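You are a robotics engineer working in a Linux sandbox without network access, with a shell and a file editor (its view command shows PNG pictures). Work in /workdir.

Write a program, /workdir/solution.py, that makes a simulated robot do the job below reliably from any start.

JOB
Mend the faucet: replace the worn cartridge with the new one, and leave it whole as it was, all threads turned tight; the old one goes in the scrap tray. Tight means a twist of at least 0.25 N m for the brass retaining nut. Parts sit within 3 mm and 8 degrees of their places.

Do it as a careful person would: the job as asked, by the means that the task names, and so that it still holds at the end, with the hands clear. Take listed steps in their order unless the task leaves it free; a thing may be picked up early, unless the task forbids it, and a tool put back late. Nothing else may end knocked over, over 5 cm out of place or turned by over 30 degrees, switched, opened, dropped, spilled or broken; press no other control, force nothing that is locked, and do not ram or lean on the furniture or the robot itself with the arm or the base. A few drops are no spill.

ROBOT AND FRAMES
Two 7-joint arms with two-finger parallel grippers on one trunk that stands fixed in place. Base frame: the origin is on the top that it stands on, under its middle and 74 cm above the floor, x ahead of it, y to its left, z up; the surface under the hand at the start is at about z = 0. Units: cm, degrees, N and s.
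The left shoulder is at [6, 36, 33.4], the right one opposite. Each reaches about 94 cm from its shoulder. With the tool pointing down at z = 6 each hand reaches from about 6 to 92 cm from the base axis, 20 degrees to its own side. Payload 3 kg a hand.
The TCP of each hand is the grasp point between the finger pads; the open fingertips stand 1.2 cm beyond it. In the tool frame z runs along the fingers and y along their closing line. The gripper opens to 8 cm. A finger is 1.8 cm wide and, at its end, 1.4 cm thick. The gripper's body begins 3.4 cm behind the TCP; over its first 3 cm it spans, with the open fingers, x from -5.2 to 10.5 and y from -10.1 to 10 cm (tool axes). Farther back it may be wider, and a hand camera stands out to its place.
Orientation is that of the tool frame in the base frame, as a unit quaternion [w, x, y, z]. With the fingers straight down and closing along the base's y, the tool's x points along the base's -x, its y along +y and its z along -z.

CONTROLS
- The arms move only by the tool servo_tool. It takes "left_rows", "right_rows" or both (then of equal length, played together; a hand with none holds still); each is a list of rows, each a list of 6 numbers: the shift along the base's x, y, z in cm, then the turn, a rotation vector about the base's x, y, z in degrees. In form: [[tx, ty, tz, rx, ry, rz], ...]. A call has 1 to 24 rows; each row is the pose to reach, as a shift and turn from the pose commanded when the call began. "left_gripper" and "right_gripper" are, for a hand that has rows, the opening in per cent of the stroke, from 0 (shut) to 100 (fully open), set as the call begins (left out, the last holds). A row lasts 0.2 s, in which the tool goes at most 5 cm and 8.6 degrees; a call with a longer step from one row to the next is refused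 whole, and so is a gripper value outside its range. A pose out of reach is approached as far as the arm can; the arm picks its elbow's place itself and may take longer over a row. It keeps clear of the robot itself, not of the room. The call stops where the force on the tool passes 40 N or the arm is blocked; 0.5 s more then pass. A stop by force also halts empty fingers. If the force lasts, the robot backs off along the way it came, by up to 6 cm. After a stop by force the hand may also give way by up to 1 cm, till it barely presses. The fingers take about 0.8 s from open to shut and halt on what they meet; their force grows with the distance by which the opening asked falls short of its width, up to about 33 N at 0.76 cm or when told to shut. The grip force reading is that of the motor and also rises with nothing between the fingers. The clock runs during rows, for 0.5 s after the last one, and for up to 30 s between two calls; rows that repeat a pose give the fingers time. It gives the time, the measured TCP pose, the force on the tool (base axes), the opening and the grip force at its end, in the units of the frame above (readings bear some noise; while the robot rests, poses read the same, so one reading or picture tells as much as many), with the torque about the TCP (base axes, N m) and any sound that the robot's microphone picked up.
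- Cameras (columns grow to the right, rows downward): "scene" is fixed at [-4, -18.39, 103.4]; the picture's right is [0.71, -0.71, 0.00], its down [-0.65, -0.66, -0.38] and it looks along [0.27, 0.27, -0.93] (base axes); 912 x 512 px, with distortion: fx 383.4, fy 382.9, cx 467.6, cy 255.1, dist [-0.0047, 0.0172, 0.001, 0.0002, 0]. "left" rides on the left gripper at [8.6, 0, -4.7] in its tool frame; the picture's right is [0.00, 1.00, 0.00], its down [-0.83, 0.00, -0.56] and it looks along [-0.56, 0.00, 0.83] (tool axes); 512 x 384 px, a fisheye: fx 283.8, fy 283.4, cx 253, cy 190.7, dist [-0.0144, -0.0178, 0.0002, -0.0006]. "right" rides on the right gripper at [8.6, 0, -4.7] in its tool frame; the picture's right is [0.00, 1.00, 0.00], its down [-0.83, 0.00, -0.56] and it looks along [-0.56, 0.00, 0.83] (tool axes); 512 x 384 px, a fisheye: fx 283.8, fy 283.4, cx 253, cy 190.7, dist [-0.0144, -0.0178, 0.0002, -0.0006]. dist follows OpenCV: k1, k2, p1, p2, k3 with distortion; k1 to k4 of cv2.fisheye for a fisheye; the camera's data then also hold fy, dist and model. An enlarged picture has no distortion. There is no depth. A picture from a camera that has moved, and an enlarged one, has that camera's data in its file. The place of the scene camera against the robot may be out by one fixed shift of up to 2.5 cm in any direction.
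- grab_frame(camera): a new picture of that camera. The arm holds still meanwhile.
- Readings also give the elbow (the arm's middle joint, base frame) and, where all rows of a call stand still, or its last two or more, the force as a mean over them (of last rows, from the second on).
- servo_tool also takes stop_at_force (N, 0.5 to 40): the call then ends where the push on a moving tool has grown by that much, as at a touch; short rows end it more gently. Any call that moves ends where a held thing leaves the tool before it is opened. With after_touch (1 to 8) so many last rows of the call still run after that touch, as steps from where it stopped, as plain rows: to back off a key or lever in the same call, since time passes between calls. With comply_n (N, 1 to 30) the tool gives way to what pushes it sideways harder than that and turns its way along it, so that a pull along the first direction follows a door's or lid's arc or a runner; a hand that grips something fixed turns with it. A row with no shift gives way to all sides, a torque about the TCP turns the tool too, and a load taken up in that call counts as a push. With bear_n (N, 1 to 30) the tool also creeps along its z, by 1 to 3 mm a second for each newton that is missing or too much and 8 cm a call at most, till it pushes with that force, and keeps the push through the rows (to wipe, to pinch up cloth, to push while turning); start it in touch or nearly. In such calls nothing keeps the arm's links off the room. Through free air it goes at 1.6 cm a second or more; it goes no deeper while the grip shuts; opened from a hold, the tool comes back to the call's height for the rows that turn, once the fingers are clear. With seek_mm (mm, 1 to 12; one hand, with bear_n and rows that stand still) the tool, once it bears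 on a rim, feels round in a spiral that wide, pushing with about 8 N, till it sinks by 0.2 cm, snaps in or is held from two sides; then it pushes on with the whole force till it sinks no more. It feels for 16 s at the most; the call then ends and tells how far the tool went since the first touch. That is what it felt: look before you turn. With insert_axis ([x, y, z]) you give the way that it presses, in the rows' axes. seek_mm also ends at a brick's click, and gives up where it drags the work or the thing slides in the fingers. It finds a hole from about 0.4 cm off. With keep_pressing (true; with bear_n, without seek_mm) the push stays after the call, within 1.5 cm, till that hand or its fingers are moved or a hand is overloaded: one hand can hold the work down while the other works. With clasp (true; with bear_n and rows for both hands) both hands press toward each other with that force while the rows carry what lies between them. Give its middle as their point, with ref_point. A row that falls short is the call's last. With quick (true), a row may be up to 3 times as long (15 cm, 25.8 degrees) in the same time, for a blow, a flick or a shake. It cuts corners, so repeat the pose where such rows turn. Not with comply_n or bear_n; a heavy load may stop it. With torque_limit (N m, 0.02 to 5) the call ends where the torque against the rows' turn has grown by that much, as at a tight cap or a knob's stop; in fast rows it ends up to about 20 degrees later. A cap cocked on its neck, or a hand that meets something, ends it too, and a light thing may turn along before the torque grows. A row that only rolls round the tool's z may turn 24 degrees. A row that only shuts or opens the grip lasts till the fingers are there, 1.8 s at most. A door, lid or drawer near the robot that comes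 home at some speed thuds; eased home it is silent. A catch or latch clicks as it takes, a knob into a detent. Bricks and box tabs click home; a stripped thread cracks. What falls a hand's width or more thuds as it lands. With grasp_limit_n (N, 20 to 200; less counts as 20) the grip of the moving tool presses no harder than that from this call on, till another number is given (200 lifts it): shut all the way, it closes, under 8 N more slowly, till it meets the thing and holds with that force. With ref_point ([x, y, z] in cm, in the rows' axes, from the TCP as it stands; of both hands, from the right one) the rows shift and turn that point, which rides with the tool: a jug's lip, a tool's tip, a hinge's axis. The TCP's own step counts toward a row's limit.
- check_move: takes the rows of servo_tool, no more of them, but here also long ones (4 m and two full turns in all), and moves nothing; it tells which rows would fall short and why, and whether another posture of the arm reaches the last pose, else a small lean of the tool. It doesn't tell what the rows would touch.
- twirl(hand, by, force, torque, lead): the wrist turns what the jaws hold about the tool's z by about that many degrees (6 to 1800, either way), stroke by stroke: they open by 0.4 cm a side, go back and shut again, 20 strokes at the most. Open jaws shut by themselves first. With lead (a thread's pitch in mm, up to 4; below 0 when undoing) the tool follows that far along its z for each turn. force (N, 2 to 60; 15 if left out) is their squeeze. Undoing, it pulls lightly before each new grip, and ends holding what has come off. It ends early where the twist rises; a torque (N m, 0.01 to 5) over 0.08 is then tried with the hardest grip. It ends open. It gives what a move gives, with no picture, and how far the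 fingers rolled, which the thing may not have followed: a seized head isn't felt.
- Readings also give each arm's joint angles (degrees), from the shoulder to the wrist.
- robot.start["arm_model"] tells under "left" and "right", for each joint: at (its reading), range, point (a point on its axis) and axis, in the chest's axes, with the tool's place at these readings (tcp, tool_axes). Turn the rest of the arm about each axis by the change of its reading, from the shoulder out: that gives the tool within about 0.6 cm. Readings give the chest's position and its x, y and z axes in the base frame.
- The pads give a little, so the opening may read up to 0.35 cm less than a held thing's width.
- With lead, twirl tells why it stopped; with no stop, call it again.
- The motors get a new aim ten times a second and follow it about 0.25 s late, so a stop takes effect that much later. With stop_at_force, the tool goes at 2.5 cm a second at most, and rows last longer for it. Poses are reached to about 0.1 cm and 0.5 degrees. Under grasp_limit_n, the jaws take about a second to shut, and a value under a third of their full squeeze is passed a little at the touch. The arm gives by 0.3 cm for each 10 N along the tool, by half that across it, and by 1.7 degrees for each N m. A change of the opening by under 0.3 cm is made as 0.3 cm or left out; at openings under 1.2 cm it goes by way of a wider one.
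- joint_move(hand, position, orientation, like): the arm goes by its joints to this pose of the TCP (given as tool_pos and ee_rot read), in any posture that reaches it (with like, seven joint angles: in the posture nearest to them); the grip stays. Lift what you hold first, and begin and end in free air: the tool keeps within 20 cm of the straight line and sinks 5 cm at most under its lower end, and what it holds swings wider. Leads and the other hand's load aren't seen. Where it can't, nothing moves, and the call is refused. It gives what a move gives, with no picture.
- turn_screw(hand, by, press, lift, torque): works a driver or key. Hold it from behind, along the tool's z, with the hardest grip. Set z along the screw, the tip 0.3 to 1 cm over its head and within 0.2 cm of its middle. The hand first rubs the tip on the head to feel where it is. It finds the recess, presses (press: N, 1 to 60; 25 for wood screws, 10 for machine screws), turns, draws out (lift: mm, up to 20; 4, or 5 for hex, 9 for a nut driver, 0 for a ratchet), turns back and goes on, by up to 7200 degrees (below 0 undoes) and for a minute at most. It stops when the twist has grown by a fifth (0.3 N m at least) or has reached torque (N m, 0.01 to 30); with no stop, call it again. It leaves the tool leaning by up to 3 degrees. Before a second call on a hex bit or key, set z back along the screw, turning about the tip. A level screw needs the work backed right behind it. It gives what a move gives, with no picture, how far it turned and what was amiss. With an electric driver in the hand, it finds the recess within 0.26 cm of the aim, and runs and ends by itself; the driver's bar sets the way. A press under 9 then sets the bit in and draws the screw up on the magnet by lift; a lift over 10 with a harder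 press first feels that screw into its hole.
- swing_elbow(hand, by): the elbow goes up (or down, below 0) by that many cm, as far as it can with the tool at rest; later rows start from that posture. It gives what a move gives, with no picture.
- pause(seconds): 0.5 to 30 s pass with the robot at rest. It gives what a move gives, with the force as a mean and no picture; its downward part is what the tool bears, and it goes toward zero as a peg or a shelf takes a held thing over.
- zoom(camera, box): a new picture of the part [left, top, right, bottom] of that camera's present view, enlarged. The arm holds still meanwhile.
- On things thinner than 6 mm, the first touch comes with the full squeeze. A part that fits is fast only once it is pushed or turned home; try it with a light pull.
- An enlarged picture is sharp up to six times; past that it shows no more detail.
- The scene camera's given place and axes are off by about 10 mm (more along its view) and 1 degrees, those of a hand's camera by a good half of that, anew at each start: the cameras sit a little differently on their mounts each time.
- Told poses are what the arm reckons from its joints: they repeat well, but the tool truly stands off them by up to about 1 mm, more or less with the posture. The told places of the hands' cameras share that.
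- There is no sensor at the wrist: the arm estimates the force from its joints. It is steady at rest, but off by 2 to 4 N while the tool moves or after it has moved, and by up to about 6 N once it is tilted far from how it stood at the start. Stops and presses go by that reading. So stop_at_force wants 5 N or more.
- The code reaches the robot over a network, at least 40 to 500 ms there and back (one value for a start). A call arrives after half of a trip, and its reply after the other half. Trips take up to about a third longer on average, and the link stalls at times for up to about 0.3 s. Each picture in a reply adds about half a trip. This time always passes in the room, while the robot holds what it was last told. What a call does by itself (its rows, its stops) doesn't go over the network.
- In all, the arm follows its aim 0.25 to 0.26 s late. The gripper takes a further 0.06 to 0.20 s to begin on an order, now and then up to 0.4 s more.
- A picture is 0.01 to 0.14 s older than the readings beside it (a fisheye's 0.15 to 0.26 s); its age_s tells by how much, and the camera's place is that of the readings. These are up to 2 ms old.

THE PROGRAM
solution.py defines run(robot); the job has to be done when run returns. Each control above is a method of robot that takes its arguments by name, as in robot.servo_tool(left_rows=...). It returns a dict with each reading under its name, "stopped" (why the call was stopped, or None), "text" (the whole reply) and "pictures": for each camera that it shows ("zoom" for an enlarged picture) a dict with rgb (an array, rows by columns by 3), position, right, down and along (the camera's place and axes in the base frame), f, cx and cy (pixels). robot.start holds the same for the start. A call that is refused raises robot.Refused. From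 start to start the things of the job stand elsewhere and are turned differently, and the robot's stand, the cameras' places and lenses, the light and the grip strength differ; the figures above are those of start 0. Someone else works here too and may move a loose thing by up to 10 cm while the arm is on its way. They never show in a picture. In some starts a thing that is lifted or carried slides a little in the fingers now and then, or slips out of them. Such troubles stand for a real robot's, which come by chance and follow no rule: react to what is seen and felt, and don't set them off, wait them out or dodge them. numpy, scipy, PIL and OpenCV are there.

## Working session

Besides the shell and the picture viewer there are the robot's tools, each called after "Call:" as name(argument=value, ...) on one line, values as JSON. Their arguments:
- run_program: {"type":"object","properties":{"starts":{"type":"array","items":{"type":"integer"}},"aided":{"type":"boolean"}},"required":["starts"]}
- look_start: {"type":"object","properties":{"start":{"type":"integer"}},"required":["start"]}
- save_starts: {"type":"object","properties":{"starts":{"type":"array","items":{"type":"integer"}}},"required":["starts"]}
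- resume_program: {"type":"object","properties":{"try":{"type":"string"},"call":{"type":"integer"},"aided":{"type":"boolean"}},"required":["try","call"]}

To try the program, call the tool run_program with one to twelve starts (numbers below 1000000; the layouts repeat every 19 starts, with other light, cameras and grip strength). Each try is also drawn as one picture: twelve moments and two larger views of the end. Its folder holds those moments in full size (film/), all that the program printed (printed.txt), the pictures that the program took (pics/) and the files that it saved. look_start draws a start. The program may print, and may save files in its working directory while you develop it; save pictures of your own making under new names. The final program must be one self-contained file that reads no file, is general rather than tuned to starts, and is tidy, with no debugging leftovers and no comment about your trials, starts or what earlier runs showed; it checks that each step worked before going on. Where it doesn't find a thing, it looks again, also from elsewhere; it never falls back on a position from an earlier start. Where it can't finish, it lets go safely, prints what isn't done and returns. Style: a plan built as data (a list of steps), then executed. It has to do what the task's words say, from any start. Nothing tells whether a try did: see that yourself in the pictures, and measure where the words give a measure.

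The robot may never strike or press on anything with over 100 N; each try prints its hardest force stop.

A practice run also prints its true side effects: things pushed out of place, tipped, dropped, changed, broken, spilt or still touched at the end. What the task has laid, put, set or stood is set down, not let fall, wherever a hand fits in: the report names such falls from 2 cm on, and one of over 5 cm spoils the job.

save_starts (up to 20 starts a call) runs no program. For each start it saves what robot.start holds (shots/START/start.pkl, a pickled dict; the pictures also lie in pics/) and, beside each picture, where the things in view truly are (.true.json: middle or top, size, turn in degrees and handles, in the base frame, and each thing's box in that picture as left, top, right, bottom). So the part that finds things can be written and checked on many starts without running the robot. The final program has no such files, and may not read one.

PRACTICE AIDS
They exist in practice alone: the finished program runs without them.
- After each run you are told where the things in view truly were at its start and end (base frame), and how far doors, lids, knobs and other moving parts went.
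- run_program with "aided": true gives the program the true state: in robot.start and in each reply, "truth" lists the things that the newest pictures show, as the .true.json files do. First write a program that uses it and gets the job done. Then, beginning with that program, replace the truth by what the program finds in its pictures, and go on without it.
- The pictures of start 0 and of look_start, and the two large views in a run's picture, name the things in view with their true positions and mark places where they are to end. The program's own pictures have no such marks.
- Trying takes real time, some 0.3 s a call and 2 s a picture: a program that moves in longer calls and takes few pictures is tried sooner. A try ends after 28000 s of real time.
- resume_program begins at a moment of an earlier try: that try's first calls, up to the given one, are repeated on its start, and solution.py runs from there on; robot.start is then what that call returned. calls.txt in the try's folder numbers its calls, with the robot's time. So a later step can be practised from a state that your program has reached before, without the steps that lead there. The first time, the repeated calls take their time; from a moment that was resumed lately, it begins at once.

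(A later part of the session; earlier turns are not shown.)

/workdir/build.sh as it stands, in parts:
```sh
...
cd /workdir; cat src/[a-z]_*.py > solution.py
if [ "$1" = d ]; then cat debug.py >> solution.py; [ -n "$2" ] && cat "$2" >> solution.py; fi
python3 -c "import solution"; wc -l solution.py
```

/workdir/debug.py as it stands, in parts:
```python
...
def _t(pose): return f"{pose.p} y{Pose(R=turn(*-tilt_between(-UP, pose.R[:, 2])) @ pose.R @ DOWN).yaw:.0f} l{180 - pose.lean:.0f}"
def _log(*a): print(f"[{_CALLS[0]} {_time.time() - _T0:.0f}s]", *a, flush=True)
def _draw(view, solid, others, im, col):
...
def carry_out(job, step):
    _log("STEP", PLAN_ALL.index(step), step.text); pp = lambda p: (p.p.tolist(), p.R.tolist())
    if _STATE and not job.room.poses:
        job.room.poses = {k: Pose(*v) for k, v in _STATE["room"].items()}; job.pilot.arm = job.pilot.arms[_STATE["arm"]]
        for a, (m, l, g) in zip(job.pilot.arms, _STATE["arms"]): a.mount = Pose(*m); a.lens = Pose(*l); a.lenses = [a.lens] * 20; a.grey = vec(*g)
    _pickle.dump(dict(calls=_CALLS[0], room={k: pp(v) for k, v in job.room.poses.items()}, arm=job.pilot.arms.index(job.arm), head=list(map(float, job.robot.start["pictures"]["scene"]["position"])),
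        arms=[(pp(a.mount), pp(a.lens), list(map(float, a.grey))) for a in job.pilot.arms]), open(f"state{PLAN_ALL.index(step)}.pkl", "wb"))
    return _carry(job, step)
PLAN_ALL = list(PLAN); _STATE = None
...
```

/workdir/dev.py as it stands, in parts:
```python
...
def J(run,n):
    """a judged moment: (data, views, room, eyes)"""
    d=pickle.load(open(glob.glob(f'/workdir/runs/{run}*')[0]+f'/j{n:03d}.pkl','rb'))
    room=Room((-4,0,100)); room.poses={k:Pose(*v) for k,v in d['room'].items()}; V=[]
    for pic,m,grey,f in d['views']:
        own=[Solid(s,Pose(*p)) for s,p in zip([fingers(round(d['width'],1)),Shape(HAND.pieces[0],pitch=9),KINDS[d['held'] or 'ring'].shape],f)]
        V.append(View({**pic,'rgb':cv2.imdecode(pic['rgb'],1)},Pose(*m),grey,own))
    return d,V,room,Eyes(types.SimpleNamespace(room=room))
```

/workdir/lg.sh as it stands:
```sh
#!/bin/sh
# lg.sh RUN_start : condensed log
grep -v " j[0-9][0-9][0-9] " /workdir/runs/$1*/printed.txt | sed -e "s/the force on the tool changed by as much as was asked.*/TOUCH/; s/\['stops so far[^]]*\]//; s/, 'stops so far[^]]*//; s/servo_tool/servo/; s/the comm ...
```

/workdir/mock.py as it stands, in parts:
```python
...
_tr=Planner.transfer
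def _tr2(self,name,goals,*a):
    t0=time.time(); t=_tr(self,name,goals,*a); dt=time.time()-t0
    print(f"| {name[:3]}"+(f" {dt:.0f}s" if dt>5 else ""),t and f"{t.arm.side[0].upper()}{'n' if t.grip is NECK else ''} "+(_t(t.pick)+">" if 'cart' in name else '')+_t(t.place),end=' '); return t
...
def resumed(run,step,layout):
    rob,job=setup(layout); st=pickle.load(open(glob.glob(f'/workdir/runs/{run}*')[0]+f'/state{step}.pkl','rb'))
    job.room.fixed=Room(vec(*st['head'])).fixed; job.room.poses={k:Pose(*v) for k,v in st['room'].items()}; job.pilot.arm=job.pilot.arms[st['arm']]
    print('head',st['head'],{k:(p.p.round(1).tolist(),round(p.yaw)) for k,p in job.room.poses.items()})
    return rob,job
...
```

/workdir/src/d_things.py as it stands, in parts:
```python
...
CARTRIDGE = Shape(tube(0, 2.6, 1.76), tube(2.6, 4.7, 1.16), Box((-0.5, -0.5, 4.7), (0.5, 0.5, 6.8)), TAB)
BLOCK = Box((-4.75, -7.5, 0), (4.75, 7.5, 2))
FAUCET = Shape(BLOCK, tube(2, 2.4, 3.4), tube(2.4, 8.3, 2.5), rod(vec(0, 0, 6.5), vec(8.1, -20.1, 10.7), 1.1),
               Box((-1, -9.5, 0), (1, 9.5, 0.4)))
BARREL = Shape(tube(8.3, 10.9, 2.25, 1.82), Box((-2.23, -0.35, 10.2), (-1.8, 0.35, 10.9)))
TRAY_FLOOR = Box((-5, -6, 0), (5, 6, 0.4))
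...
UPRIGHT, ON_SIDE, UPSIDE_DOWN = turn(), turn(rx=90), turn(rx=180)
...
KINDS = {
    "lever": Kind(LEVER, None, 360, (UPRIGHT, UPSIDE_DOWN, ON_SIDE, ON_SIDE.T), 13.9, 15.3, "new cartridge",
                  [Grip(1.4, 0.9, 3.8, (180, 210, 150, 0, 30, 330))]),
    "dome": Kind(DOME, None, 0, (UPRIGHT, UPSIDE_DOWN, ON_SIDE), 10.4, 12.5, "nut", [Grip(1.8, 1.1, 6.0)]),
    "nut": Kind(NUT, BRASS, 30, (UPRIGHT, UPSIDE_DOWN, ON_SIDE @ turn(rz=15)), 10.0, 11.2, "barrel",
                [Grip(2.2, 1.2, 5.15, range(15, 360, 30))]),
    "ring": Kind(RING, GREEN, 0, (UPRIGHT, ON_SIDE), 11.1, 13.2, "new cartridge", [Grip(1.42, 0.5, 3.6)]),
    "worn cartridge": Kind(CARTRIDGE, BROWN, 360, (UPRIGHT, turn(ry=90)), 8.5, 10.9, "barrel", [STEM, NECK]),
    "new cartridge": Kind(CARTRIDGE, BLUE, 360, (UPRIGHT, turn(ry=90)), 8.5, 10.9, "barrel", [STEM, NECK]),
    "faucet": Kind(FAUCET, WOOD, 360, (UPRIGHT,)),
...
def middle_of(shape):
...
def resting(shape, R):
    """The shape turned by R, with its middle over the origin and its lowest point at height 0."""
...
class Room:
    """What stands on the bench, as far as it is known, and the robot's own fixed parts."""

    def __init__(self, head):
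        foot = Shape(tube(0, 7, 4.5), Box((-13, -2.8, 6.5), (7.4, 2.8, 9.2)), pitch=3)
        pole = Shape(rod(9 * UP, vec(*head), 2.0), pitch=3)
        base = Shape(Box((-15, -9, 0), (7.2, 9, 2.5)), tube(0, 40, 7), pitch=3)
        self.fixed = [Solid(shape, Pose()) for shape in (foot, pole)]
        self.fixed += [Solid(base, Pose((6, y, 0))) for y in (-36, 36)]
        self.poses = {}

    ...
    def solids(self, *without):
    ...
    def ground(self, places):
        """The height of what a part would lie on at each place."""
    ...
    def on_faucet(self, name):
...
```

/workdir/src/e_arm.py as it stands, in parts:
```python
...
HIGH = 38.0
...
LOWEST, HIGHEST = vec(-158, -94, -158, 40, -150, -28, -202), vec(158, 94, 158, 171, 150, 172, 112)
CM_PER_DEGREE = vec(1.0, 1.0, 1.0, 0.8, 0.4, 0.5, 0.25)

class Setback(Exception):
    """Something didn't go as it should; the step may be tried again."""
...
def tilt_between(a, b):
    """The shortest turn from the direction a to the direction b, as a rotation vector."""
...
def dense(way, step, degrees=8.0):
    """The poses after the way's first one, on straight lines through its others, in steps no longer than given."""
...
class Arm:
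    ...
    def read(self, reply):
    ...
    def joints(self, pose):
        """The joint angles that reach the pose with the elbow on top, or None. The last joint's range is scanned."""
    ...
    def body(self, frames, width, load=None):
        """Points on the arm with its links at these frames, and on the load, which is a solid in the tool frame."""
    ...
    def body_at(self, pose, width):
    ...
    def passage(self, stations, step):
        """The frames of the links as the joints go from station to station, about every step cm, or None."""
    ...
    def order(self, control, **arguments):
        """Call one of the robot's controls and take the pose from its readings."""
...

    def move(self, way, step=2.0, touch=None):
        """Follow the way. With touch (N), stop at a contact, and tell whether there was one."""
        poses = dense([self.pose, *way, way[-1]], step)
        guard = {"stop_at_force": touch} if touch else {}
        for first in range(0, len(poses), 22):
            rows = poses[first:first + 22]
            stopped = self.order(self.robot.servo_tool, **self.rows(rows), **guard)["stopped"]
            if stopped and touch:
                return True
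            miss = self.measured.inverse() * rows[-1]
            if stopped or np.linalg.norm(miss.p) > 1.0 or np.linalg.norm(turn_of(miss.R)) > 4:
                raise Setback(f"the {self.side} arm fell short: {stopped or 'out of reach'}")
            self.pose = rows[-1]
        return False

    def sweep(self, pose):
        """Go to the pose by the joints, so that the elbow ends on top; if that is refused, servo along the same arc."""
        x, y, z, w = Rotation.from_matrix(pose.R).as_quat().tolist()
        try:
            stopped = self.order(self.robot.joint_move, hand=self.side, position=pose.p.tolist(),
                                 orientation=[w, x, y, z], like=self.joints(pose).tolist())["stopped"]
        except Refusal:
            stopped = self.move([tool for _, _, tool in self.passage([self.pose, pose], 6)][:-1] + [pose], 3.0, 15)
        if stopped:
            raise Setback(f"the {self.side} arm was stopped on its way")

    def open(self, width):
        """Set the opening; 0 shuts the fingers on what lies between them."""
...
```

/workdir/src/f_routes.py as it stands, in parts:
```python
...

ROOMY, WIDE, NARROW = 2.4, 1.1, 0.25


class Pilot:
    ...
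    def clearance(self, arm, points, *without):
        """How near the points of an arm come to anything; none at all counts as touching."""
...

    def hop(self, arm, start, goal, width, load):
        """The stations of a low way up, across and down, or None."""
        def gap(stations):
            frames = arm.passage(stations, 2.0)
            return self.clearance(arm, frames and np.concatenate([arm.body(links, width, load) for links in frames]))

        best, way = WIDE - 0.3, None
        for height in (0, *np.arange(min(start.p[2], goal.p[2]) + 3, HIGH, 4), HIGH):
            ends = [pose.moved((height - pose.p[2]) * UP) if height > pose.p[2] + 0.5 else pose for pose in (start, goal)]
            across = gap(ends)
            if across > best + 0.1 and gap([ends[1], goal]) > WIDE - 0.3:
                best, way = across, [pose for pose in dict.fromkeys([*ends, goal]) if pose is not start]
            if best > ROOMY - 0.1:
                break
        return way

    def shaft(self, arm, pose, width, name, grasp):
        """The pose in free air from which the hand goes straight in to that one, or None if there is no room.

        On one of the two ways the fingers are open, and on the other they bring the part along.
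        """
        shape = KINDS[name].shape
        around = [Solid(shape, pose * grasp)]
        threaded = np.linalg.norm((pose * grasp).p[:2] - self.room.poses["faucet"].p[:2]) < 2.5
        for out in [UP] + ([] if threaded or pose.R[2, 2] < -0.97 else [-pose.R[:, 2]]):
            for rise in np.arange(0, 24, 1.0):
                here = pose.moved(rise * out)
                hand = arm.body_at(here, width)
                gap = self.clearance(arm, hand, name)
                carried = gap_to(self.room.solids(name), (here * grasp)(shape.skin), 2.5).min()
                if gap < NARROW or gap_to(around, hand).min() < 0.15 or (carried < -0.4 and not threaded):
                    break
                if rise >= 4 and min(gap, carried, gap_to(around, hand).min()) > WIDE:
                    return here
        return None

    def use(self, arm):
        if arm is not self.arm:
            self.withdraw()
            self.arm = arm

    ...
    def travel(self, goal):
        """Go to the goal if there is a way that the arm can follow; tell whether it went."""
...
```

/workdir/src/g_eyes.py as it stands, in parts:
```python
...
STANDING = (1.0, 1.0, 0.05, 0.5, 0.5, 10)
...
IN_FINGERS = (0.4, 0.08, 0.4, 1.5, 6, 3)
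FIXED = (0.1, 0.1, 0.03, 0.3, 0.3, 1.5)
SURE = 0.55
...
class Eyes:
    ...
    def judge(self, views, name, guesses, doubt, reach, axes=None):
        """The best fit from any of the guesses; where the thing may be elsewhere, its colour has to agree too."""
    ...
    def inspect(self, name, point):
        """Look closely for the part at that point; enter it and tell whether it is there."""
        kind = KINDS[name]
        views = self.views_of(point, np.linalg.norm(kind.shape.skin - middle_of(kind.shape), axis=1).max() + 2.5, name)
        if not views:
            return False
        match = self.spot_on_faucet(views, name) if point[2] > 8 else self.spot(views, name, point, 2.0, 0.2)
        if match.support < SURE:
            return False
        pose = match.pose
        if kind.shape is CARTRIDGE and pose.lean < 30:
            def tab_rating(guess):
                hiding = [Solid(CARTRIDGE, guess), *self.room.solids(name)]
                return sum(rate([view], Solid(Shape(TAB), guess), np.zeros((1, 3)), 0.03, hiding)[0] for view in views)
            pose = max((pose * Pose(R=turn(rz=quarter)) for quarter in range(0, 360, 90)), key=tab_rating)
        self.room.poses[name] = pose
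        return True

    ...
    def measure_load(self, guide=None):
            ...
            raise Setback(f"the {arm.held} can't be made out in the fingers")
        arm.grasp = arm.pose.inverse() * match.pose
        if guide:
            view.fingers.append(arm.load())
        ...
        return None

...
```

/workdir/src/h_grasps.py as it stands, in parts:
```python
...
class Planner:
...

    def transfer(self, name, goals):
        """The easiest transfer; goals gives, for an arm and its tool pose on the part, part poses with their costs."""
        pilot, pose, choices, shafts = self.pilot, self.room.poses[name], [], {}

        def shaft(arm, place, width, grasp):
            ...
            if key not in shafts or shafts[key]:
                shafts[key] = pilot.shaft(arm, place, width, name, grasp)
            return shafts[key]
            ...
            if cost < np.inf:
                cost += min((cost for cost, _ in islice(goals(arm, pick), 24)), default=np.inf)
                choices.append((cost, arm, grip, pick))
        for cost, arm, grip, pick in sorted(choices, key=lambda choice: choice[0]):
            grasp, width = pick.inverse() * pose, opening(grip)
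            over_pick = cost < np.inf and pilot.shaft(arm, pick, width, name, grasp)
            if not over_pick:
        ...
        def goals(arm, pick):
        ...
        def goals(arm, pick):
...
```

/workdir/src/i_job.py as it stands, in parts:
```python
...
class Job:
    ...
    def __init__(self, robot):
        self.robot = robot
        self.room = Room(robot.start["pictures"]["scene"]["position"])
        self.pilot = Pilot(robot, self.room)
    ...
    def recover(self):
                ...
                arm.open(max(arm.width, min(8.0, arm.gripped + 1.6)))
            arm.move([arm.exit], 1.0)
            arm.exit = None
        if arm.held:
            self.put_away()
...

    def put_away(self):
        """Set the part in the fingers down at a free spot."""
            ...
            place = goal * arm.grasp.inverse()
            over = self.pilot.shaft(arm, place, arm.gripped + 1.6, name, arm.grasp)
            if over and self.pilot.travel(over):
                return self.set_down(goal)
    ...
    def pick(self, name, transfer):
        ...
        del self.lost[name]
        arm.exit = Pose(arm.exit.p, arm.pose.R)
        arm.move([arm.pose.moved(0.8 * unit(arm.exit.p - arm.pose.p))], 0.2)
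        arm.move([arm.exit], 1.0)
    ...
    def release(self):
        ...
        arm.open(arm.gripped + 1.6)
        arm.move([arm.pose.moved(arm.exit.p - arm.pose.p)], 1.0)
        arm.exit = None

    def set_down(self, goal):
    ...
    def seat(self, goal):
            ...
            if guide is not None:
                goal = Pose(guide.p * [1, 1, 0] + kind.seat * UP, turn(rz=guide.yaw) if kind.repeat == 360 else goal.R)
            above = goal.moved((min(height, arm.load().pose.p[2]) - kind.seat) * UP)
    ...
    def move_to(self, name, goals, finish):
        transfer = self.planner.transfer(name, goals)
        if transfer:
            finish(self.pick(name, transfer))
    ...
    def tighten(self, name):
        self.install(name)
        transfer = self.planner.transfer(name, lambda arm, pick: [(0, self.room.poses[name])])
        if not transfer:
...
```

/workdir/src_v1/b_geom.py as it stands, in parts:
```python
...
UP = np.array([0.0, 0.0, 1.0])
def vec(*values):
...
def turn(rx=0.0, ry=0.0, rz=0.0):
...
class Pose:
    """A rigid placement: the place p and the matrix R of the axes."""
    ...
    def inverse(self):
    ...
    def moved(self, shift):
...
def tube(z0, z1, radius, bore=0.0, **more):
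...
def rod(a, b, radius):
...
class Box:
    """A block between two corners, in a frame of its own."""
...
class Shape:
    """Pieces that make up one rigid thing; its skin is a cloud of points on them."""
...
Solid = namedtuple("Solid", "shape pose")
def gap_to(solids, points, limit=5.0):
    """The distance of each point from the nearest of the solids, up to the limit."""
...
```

```bash
cd /workdir && python3 - <<'E'
def sub(p,*pairs):
    s=open(p).read()
    for a,b in pairs:
        assert s.count(a)==1,(p,a,s.count(a))
        s=s.replace(a,b)
    open(p,'w').write(s)
open('ed.py','w').write('''def sub(p,*pairs):
    s=open(p).read()
    for a,b in pairs:
        assert s.count(a)==1,(p,a,s.count(a))
        s=s.replace(a,b)
    open(p,'w').write(s)
def cut(p,start,end,new):
    s=open(p).read(); a=s.index(start); b=s.index(end,a) if end else len(s)
    open(p,'w').write(s[:a]+new+s[b:])
''')
from ed import *
sub('src/d_things.py',
 ("FAUCET = Shape(BLOCK, tube(2, 2.4, 3.4), tube(2.4, 8.3, 2.5), rod(","FAUCET = Shape(BLOCK, tube(2, 2.3, 3.22), tube(2.3, 8.4, 2.56), rod("),
 ("BARREL = Shape(tube(8.3, 10.9, 2.25, 1.82), Box((-2.23, -0.35, 10.2), (-1.8, 0.35, 10.9)))","BARREL = Shape(tube(8.4, 10.7, 2.25, 1.81), Box((-2.23, -0.35, 10.15), (-1.8, 0.35, 10.7)))"),
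 ('13.9, 15.3, "new cartridge",','13.9, 15.3, "dome",'),
 ('BROWN, 360, (UPRIGHT, turn(ry=90)), 8.5, 10.9','BROWN, 360, (UPRIGHT, turn(ry=90)), 8.5, 10.7'),
 ('BLUE, 360, (UPRIGHT, turn(ry=90)), 8.5, 10.9','BLUE, 360, (UPRIGHT, turn(ry=90)), 8.5, 10.7'),
 ("def __init__(self, head):","def __init__(self):"),
 ("rod(9 * UP, vec(*head), 2.0)","rod(9 * UP, vec(-16.5, 0, 89), 2.2)"))
cut('src/e_arm.py',"    def move(self, way","    def sweep(self",'''    def move(self, way, step=2.0, touch=None):
        """Follow the way. With touch (N), stop at a contact, and tell whether there was one."""
        poses = dense([self.pose, *way, way[-1]], step)
        guard = {"stop_at_force": touch} if touch else {}
        for first in range(0, len(poses), 22):
            rows = poses[first:first + 22]
            reply = self.order(self.robot.servo_tool, **self.rows(rows), **guard)
            if reply["stopped"] and touch:
                return True
            miss = np.linalg.norm(self.measured.p - rows[-1].p)
            if reply["stopped"] or miss > 2 or "out of reach" in reply["text"] and miss > 0.5:
                raise Setback(f"the {self.side} arm fell short: {reply['stopped'] or 'out of reach'}")
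            self.pose = rows[-1] if miss < 0.3 else self.measured
        return False

''')
cut('src/f_routes.py',"    def hop(self","    def use(self",'''    def hop(self, arm, start, goal, width, load):
        """The stations of a low way up, across and down, or None. A tight start may be left, if it gets no tighter."""
        def gap(*stations):
            frames = arm.passage(stations, 2.0)
            return self.clearance(arm, frames and np.concatenate([arm.body(links, width, load) for links in frames]))

        least = min(WIDE - 0.3, gap(start, start) - 0.1)
        best, way = WIDE - 0.4, None
        for height in (0, *np.arange(min(start.p[2], goal.p[2]) + 3, HIGH, 4), HIGH):
            up, over = (pose.moved((height - pose.p[2]) * UP) if height > pose.p[2] + 0.5 else pose for pose in (start, goal))
            across = gap(up, over)
            if across > best + 0.1 and gap(over, goal) > WIDE - 0.3 and gap(start, up) > least:
                best, way = across, [pose for pose in dict.fromkeys([up, over, goal]) if pose is not start]
            if best > ROOMY - 0.1:
                break
        return way

    def shaft(self, arm, pose, width, name, grasp, leeway):
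        """The pose in free air from which the hand goes straight in to that one, or None if there is no room.

        On one of the two ways the fingers are open, and on the other they bring the part, which needs the leeway.
        """
        shape = KINDS[name].shape
        around = [Solid(shape, pose * grasp)]
        threaded = np.linalg.norm((pose * grasp).p[:2] - self.room.poses["faucet"].p[:2]) < 2.5
        for out in [UP] + ([] if threaded or pose.R[2, 2] < -0.97 else [-pose.R[:, 2]]):
            for rise in np.arange(0, 24, 1.0):
                here = pose.moved(rise * out)
                hand = arm.body_at(here, width)
                gap = self.clearance(arm, hand, name)
                if gap < NARROW:
                    break
                free = gap_to(around, hand).min()
                carried = gap_to(self.room.solids(name), (here * grasp)(shape.skin), 2.5).min()
                if free < 0.15 or (rise and carried < leeway and not threaded):
                    break
                if rise >= 4 and min(gap, carried, free) > WIDE:
                    return here
        return None

''')
sub('src/f_routes.py',("ROOMY, WIDE, NARROW = 2.4, 1.1, 0.25","ROOMY, WIDE, NARROW = 2.4, 1.1, 0.25\nTO_LIFT, TO_SET_DOWN = -0.4, 0.5"))
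sub('src/h_grasps.py',
 ("pilot.shaft(arm, place, width, name, grasp)","pilot.shaft(arm, place, width, name, grasp, TO_SET_DOWN)"),
 ("pilot.shaft(arm, pick, width, name, grasp)","pilot.shaft(arm, pick, width, name, grasp, TO_LIFT)"),
 ('''    def transfer(self, name, goals):
        """The easiest transfer; goals gives, for an arm and its tool pose on the part, part poses with their costs."""
''','''    def transfer(self, name, goals, twist=0):
        """The easiest transfer; goals gives, for an arm and its tool pose on the part, part poses with their costs.

        With a twist (1 to tighten, -1 to undo), the wrist is to have room for the strokes.
        """
'''),
 ('''                cost += min((cost for cost, _ in islice(goals(arm, pick), 24)), default=np.inf)
''','''                cost += min((cost for cost, _ in islice(goals(arm, pick), 24)), default=np.inf)
                cost += abs(twist * (arm.joints(pick)[6] - MIDDLE[6] + 75 * twist * arm.sign)) / 30
'''))
sub('src/e_arm.py',("CM_PER_DEGREE =","MIDDLE = (LOWEST + HIGHEST) / 2\nCM_PER_DEGREE ="))
sub('src/i_job.py',
 ('Room(robot.start["pictures"]["scene"]["position"])','Room()'),
 ("name, arm.grasp)\n            if over","name, arm.grasp, TO_SET_DOWN)\n            if over"),
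 ("transfer = self.planner.transfer(name, goals)\n","transfer = self.planner.transfer(name, goals, -1 if name == \"nut\" and self.room.on_faucet(name) else 0)\n"),
 ("[(0, self.room.poses[name])])","[(0, self.room.poses[name])], 1)"),
 ('''        arm.exit = Pose(arm.exit.p, arm.pose.R)
''','''        arm.exit = Pose(arm.exit.p, arm.pose.R)
'''),
 ('''        arm.move([arm.exit], 1.0)
        arm.exit = None
        if not self.pilot.travel(transfer.over_place):''','''        self.leave()
        if not self.pilot.travel(transfer.over_place):'''),
 ('''            arm.move([arm.exit], 1.0)
            arm.exit = None
        if arm.held:''','''            self.leave()
        if arm.held:'''),
 ('''        arm.move([arm.pose.moved(arm.exit.p - arm.pose.p)], 1.0)
        arm.exit = None
''','''        self.leave()
'''),
 ('''    def put_away(self):''','''    def leave(self):
        """Draw the hand out to free air as it is turned; there, roll the wrist back if it is near its stop."""
        arm = self.arm
        arm.move([Pose(arm.exit.p, arm.pose.R)], 1.0)
        arm.exit = None
        if arm.joints(arm.pose) is None or arm.joints(arm.pose.moved(4 * UP)) is None:
            roll = np.clip(MIDDLE[6] - arm.angles[6], -60, 60)
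            arm.move([arm.pose * Pose(R=turn(rz=roll * arm.sign))])

    def put_away(self):'''),
 ('turn(rz=guide.yaw) if kind.repeat == 360 else goal.R)','turn(rz=guide.yaw) if kind.guide == "barrel" and kind.repeat == 360 else goal.R)'))
sub('src/i_job.py',("        arm.exit = Pose(arm.exit.p, arm.pose.R)\n",""))
sub('src/g_eyes.py',
 ('''        arm.grasp = arm.pose.inverse() * match.pose
''','''        if shape is not CARTRIDGE and (pose.inverse() * match.pose).lean < 3:
            square = self.judge([view], arm.held, [Pose(match.pose.p, pose.R)], SQUARE_IN_FINGERS, 0.2, arm.pose.R)
            match = square if square.support > match.support - 0.1 else match
        arm.grasp = arm.pose.inverse() * match.pose
'''),
 ("FIXED = (","SQUARE_IN_FINGERS = (0.4, 0.08, 0.4, 0.05, 0.05, 3)\nFIXED = ("),
 ('''        pose = match.pose
        if kind.shape is CARTRIDGE''','''        pose = match.pose
        if point[2] < 8 and abs(pose.R[2, 2]) > 0.99:
            flat = resting(kind.shape, turn(*tilt_between(pose.R[:, 2], np.sign(pose.R[2, 2]) * UP)) @ pose.R)
            flat = flat.moved(pose(middle_of(kind.shape)) * [1, 1, 0] + self.room.ground(pose.p[None]) * UP)
            level = self.judge(views, name, [flat], STANDING, 0.3)
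            pose = level.pose if level.support > match.support - 0.1 else pose
        if kind.shape is CARTRIDGE'''))
sub('debug.py',('def _log(*a): print(f"[{_CALLS[0]} {_time.time() - _T0:.0f}s]", *a, flush=True)','''def _log(*a): _print(f"[{_CALLS[0]} {_time.time() - _T0:.0f}s]", *a, file=open("log.txt", "a"), flush=True)
_print = print
def print(*a): _log("!!", *a); _print(*a)'''),
 ('_log("STEP", PLAN_ALL.index(step), step.text)','_log("STEP", PLAN_ALL.index(step), step.text)'))
sub('dev.py',("Room((-4,0,100))","Room()"))
sub('mock.py',("job.room.fixed=Room(vec(*st['head'])).fixed; ",""),("print('head',st['head'],","print("),("def _tr2(self,name,goals,*a):","def _tr2(self,name,goals,*a):"))
sub('lg.sh',("printed.txt","log.txt"))
E
grep -n "STANDING =" src/g_eyes.py; sh allmock.sh
```

```text
5:STANDING = (1.0, 1.0, 0.05, 0.5, 0.5, 10)
L 0 | lev L (33,5)y0 | dom L (33,-2)y-165 | nut L (33,12)y165 | rin L (20,-15)y15 | wor R (22,0)y90>(22,20)y90 | new L (8,-16)y-165/15>(22,0)y180/15 | rin L (22,0)y150 | nut L (22,0)y165 | nut L (22,0)y-45 | dom L (22,0)y-15 | lev L (22,0)y180 calls 231
L 1 | lev L (28,10)y-45 | dom L (10,-20)y-90 | nut L (28,0)y-150 | rin L (28,-25)y-90 | wor R (18,0)y90>(18,20)y90 | new L (18,-15)y-148/15>(18,0)y180/15 | rin L (18,0)y165 | nut L (18,0)y165 | nut L (18,-0)y-45 | dom L (18,0)y-90 | lev L (18,0)y180 calls 228
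L 2 | lev L (13,-15)y135 | dom L (33,0)y-30 | nut L (33,10)y-150 | rin L (20,-28)y165 | wor 6s R (22,-5)y90/15>(22,15)y90/15 | new R (12,-4)y14/15>(22,-5)y90/15 | rin L (22,-5)y165 | nut L (22,-5)y165 | nut L (22,-5)y-45 | dom L (22,-5)y150 | lev L (22,-5)y180 calls 227
L 3 | lev L (33,10)y-45 | dom L (33,18)y-30 | nut L (10,-18)y165 | rin L (20,-25)y165 | wor R (22,0)y90>(22,20)y90 | new L (19,-14)y-19>(22,0)y0 | rin L (22,0)y-15 | nut L (22,0)y-75 | nut L (22,0)y-45 | dom L (22,0)y-90 | lev L (22,0)y180 calls 229
L 4 | lev L (33,5)y0 | dom L (33,-8)y-165 | nut L (33,12)y165 | rin L (10,-18)y150 | wor R (22,0)y90>(22,20)y90 | new L (21,-18)y155/15>(22,-0)y-90/15 | rin L (22,0)y-75 | nut L (22,0)y-75 | nut L (22,0)y-45 | dom L (22,0)y-30 | lev L (22,0)y180 calls 229
L 5 | lev L (33,5)y0 | dom L (33,-2)y-165 | nut L (33,12)y165 | rin L (36,-12)y-165 | wor R (22,0)y90>(22,20)y90 | new L (14,-18)y170>(22,0)y180 | rin L (22,0)y150 | nut L (22,0)y165 | nut L (22,0)y-45 | dom L (22,0)y-15 | lev L (22,0)y180 calls 229
L 6 | lev R (10,18)y180 | dom R (16,-2)y30 | nut R (33,25)y-0 | rin R (33,-15)y75 | wor Rn (22,10)y90>(22,28)y135 put in the new cartridge: the right arm finds no way back
put in the new cartridge: the right arm finds no way back
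put in the new cartridge: the right arm finds no way back
  FAILED put in the new cartridge
calls 97
L 7 | lev L (23,-25)y180 | dom L (33,-25)y150 | nut L (40,28)y-105 | rin L (28,-32)y165 | wor 5s R (22,0)y90>(22,20)y90 | new L (15,-17)y175>(22,0)y180 | rin L (22,0)y-120 | nut L (22,0)y165 | nut L (22,0)y-45 | dom L (22,0)y-105 | lev L (22,0)y180 calls 226
L 8 | lev R (33,15)y0 | dom R (33,8)y-165 | nut R (13,20)y90 | rin R (16,-2)y30 | wor Rn (22,10)y15>(22,28)y15 | new L (13,-18)y-150/30>(22,10)y180/30 | rin R (22,10)y-150 | nut R (22,10)y105 | nut R (22,10)y-165 | dom R (22,10)y15 | lev R (22,10)y180 calls 227
L 9 | lev L (38,-12)y-135 | dom L (20,-25)y165 | nut L (40,-20)y165 | rin L (33,-25)y150 | wor 5s R (22,0)y90>(22,20)y90 | new L (15,-16)y-133>(22,0)y-0 | rin L (22,0)y-30 | nut L (22,0)y-45 | nut L (22,0)y-45 | dom L (22,0)y-45 | lev L (22,0)y180 calls 228
L 10 | lev L (16,-12)y0 | dom L (16,-20)y-60 | nut R (10,18)y45 | rin R (33,25)y-30 | wor R (22,0)y0>(22,20)y0 | new L (25,-21)y-128/15>(22,0)y0/15 | rin R (22,0)y135 | nut R (22,0)y135 | nut R (22,0)y-165 | dom L (22,0)y-165 | lev L (22,0)y180 calls 232
L 11 | lev L (33,5)y0 | dom L (33,-2)y-165 | nut L (16,-12)y165 | rin L (33,12)y165 | wor R (22,0)y90>(22,20)y90 | new R (12,-3)y38/15>(22,0)y180/15 | rin R (22,0)y105 | nut L (22,0)y165 | nut L (22,0)y-45 | dom L (22,0)y-15 | lev L (22,0)y180 calls 230
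L 12 | lev L (33,-5)y0 | dom L (33,-12)y-150 | nut L (33,2)y165 | rin L (13,0)y180 | wor L (22,-10)y-90/15>(22,10)y-90/15 | new L (13,-12)y-136/15>(22,-10)y-0/15 | rin L (22,-10)y135 | nut L (22,-10)y165 | nut L (22,-10)y-45 | dom L (22,-10)y-15 | lev L (22,-10)y180 calls 224
L 13 | lev R (28,15)y180 | dom R (28,8)y-150 | nut R (28,22)y45 | rin R (36,-15)y45 | wor R (18,5)y90>(18,25)y135 | new L (11,-11)y-44/15>(18,5)y-90/15 | rin R (18,5)y45 | nut R (18,5)y15 | nut R (18,5)y-165 | dom R (18,5)y165 | lev R (18,5)y180 calls 224
L 14 | lev R (28,15)y45 | dom R (30,-8)y-150 | nut R (38,-2)y45 | rin R (28,25)y45 | wor R (18,5)y90>(18,25)y135 | new R (28,4)y46>(18,5)y180 | rin R (18,5)y135 | nut R (18,5)y75 | nut R (18,5)y-165 | dom R (18,5)y15 | lev R (18,5)y180 calls 223
L 15 | lev R (33,15)y0 | dom R (33,8)y-165 | nut R (13,0)y180 | rin R (13,20)y165 | wor Rn (22,10)y135>(22,28)y135 put in the new cartridge: the right arm finds no way back
put in the new cartridge: the right arm finds no way back
put in the new cartridge: the right arm finds no way back
  FAILED put in the new cartridge
calls 99
L 16 | lev R (28,10)y0 | dom R (28,2)y-165 | nut R (28,18)y45 | rin R (30,-8)y-150 | wor R (18,5)y180>(18,25)y180 | new Ln (12,-23)y113/15>(18,5)y-75/15 | rin R (18,5)y15 | nut R (18,5)y45 | nut R (18,5)y-165 | dom R (18,5)y15 | lev R (18,5)y180 calls 225
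L 17 | lev L (10,-18)y180 | dom L (33,-15)y-165 | nut L (33,5)y165 | rin L (13,0)y180 | wor L (22,-10)y-90/15>(22,10)y-90/15 | new L (34,-5)y-161>(22,-10)y-0 | rin L (22,-10)y135 | nut L (22,-10)y165 | nut L (22,-10)y-45 | dom L (22,-10)y-150 | lev L (22,-10)y180 calls 221
L 18 | lev R (33,10)y0 | dom R (13,15)y15 | nut R (33,18)y45 | rin R (33,2)y-150 | wor R (22,5)y180>(22,25)y180 | new L (12,-12)y-106/15>(22,5)y-90/15 | rin R (22,5)y30 | nut R (22,5)y15 | nut R (22,5)y-165 | dom R (22,5)y180 | lev R (22,5)y180 calls 228
```

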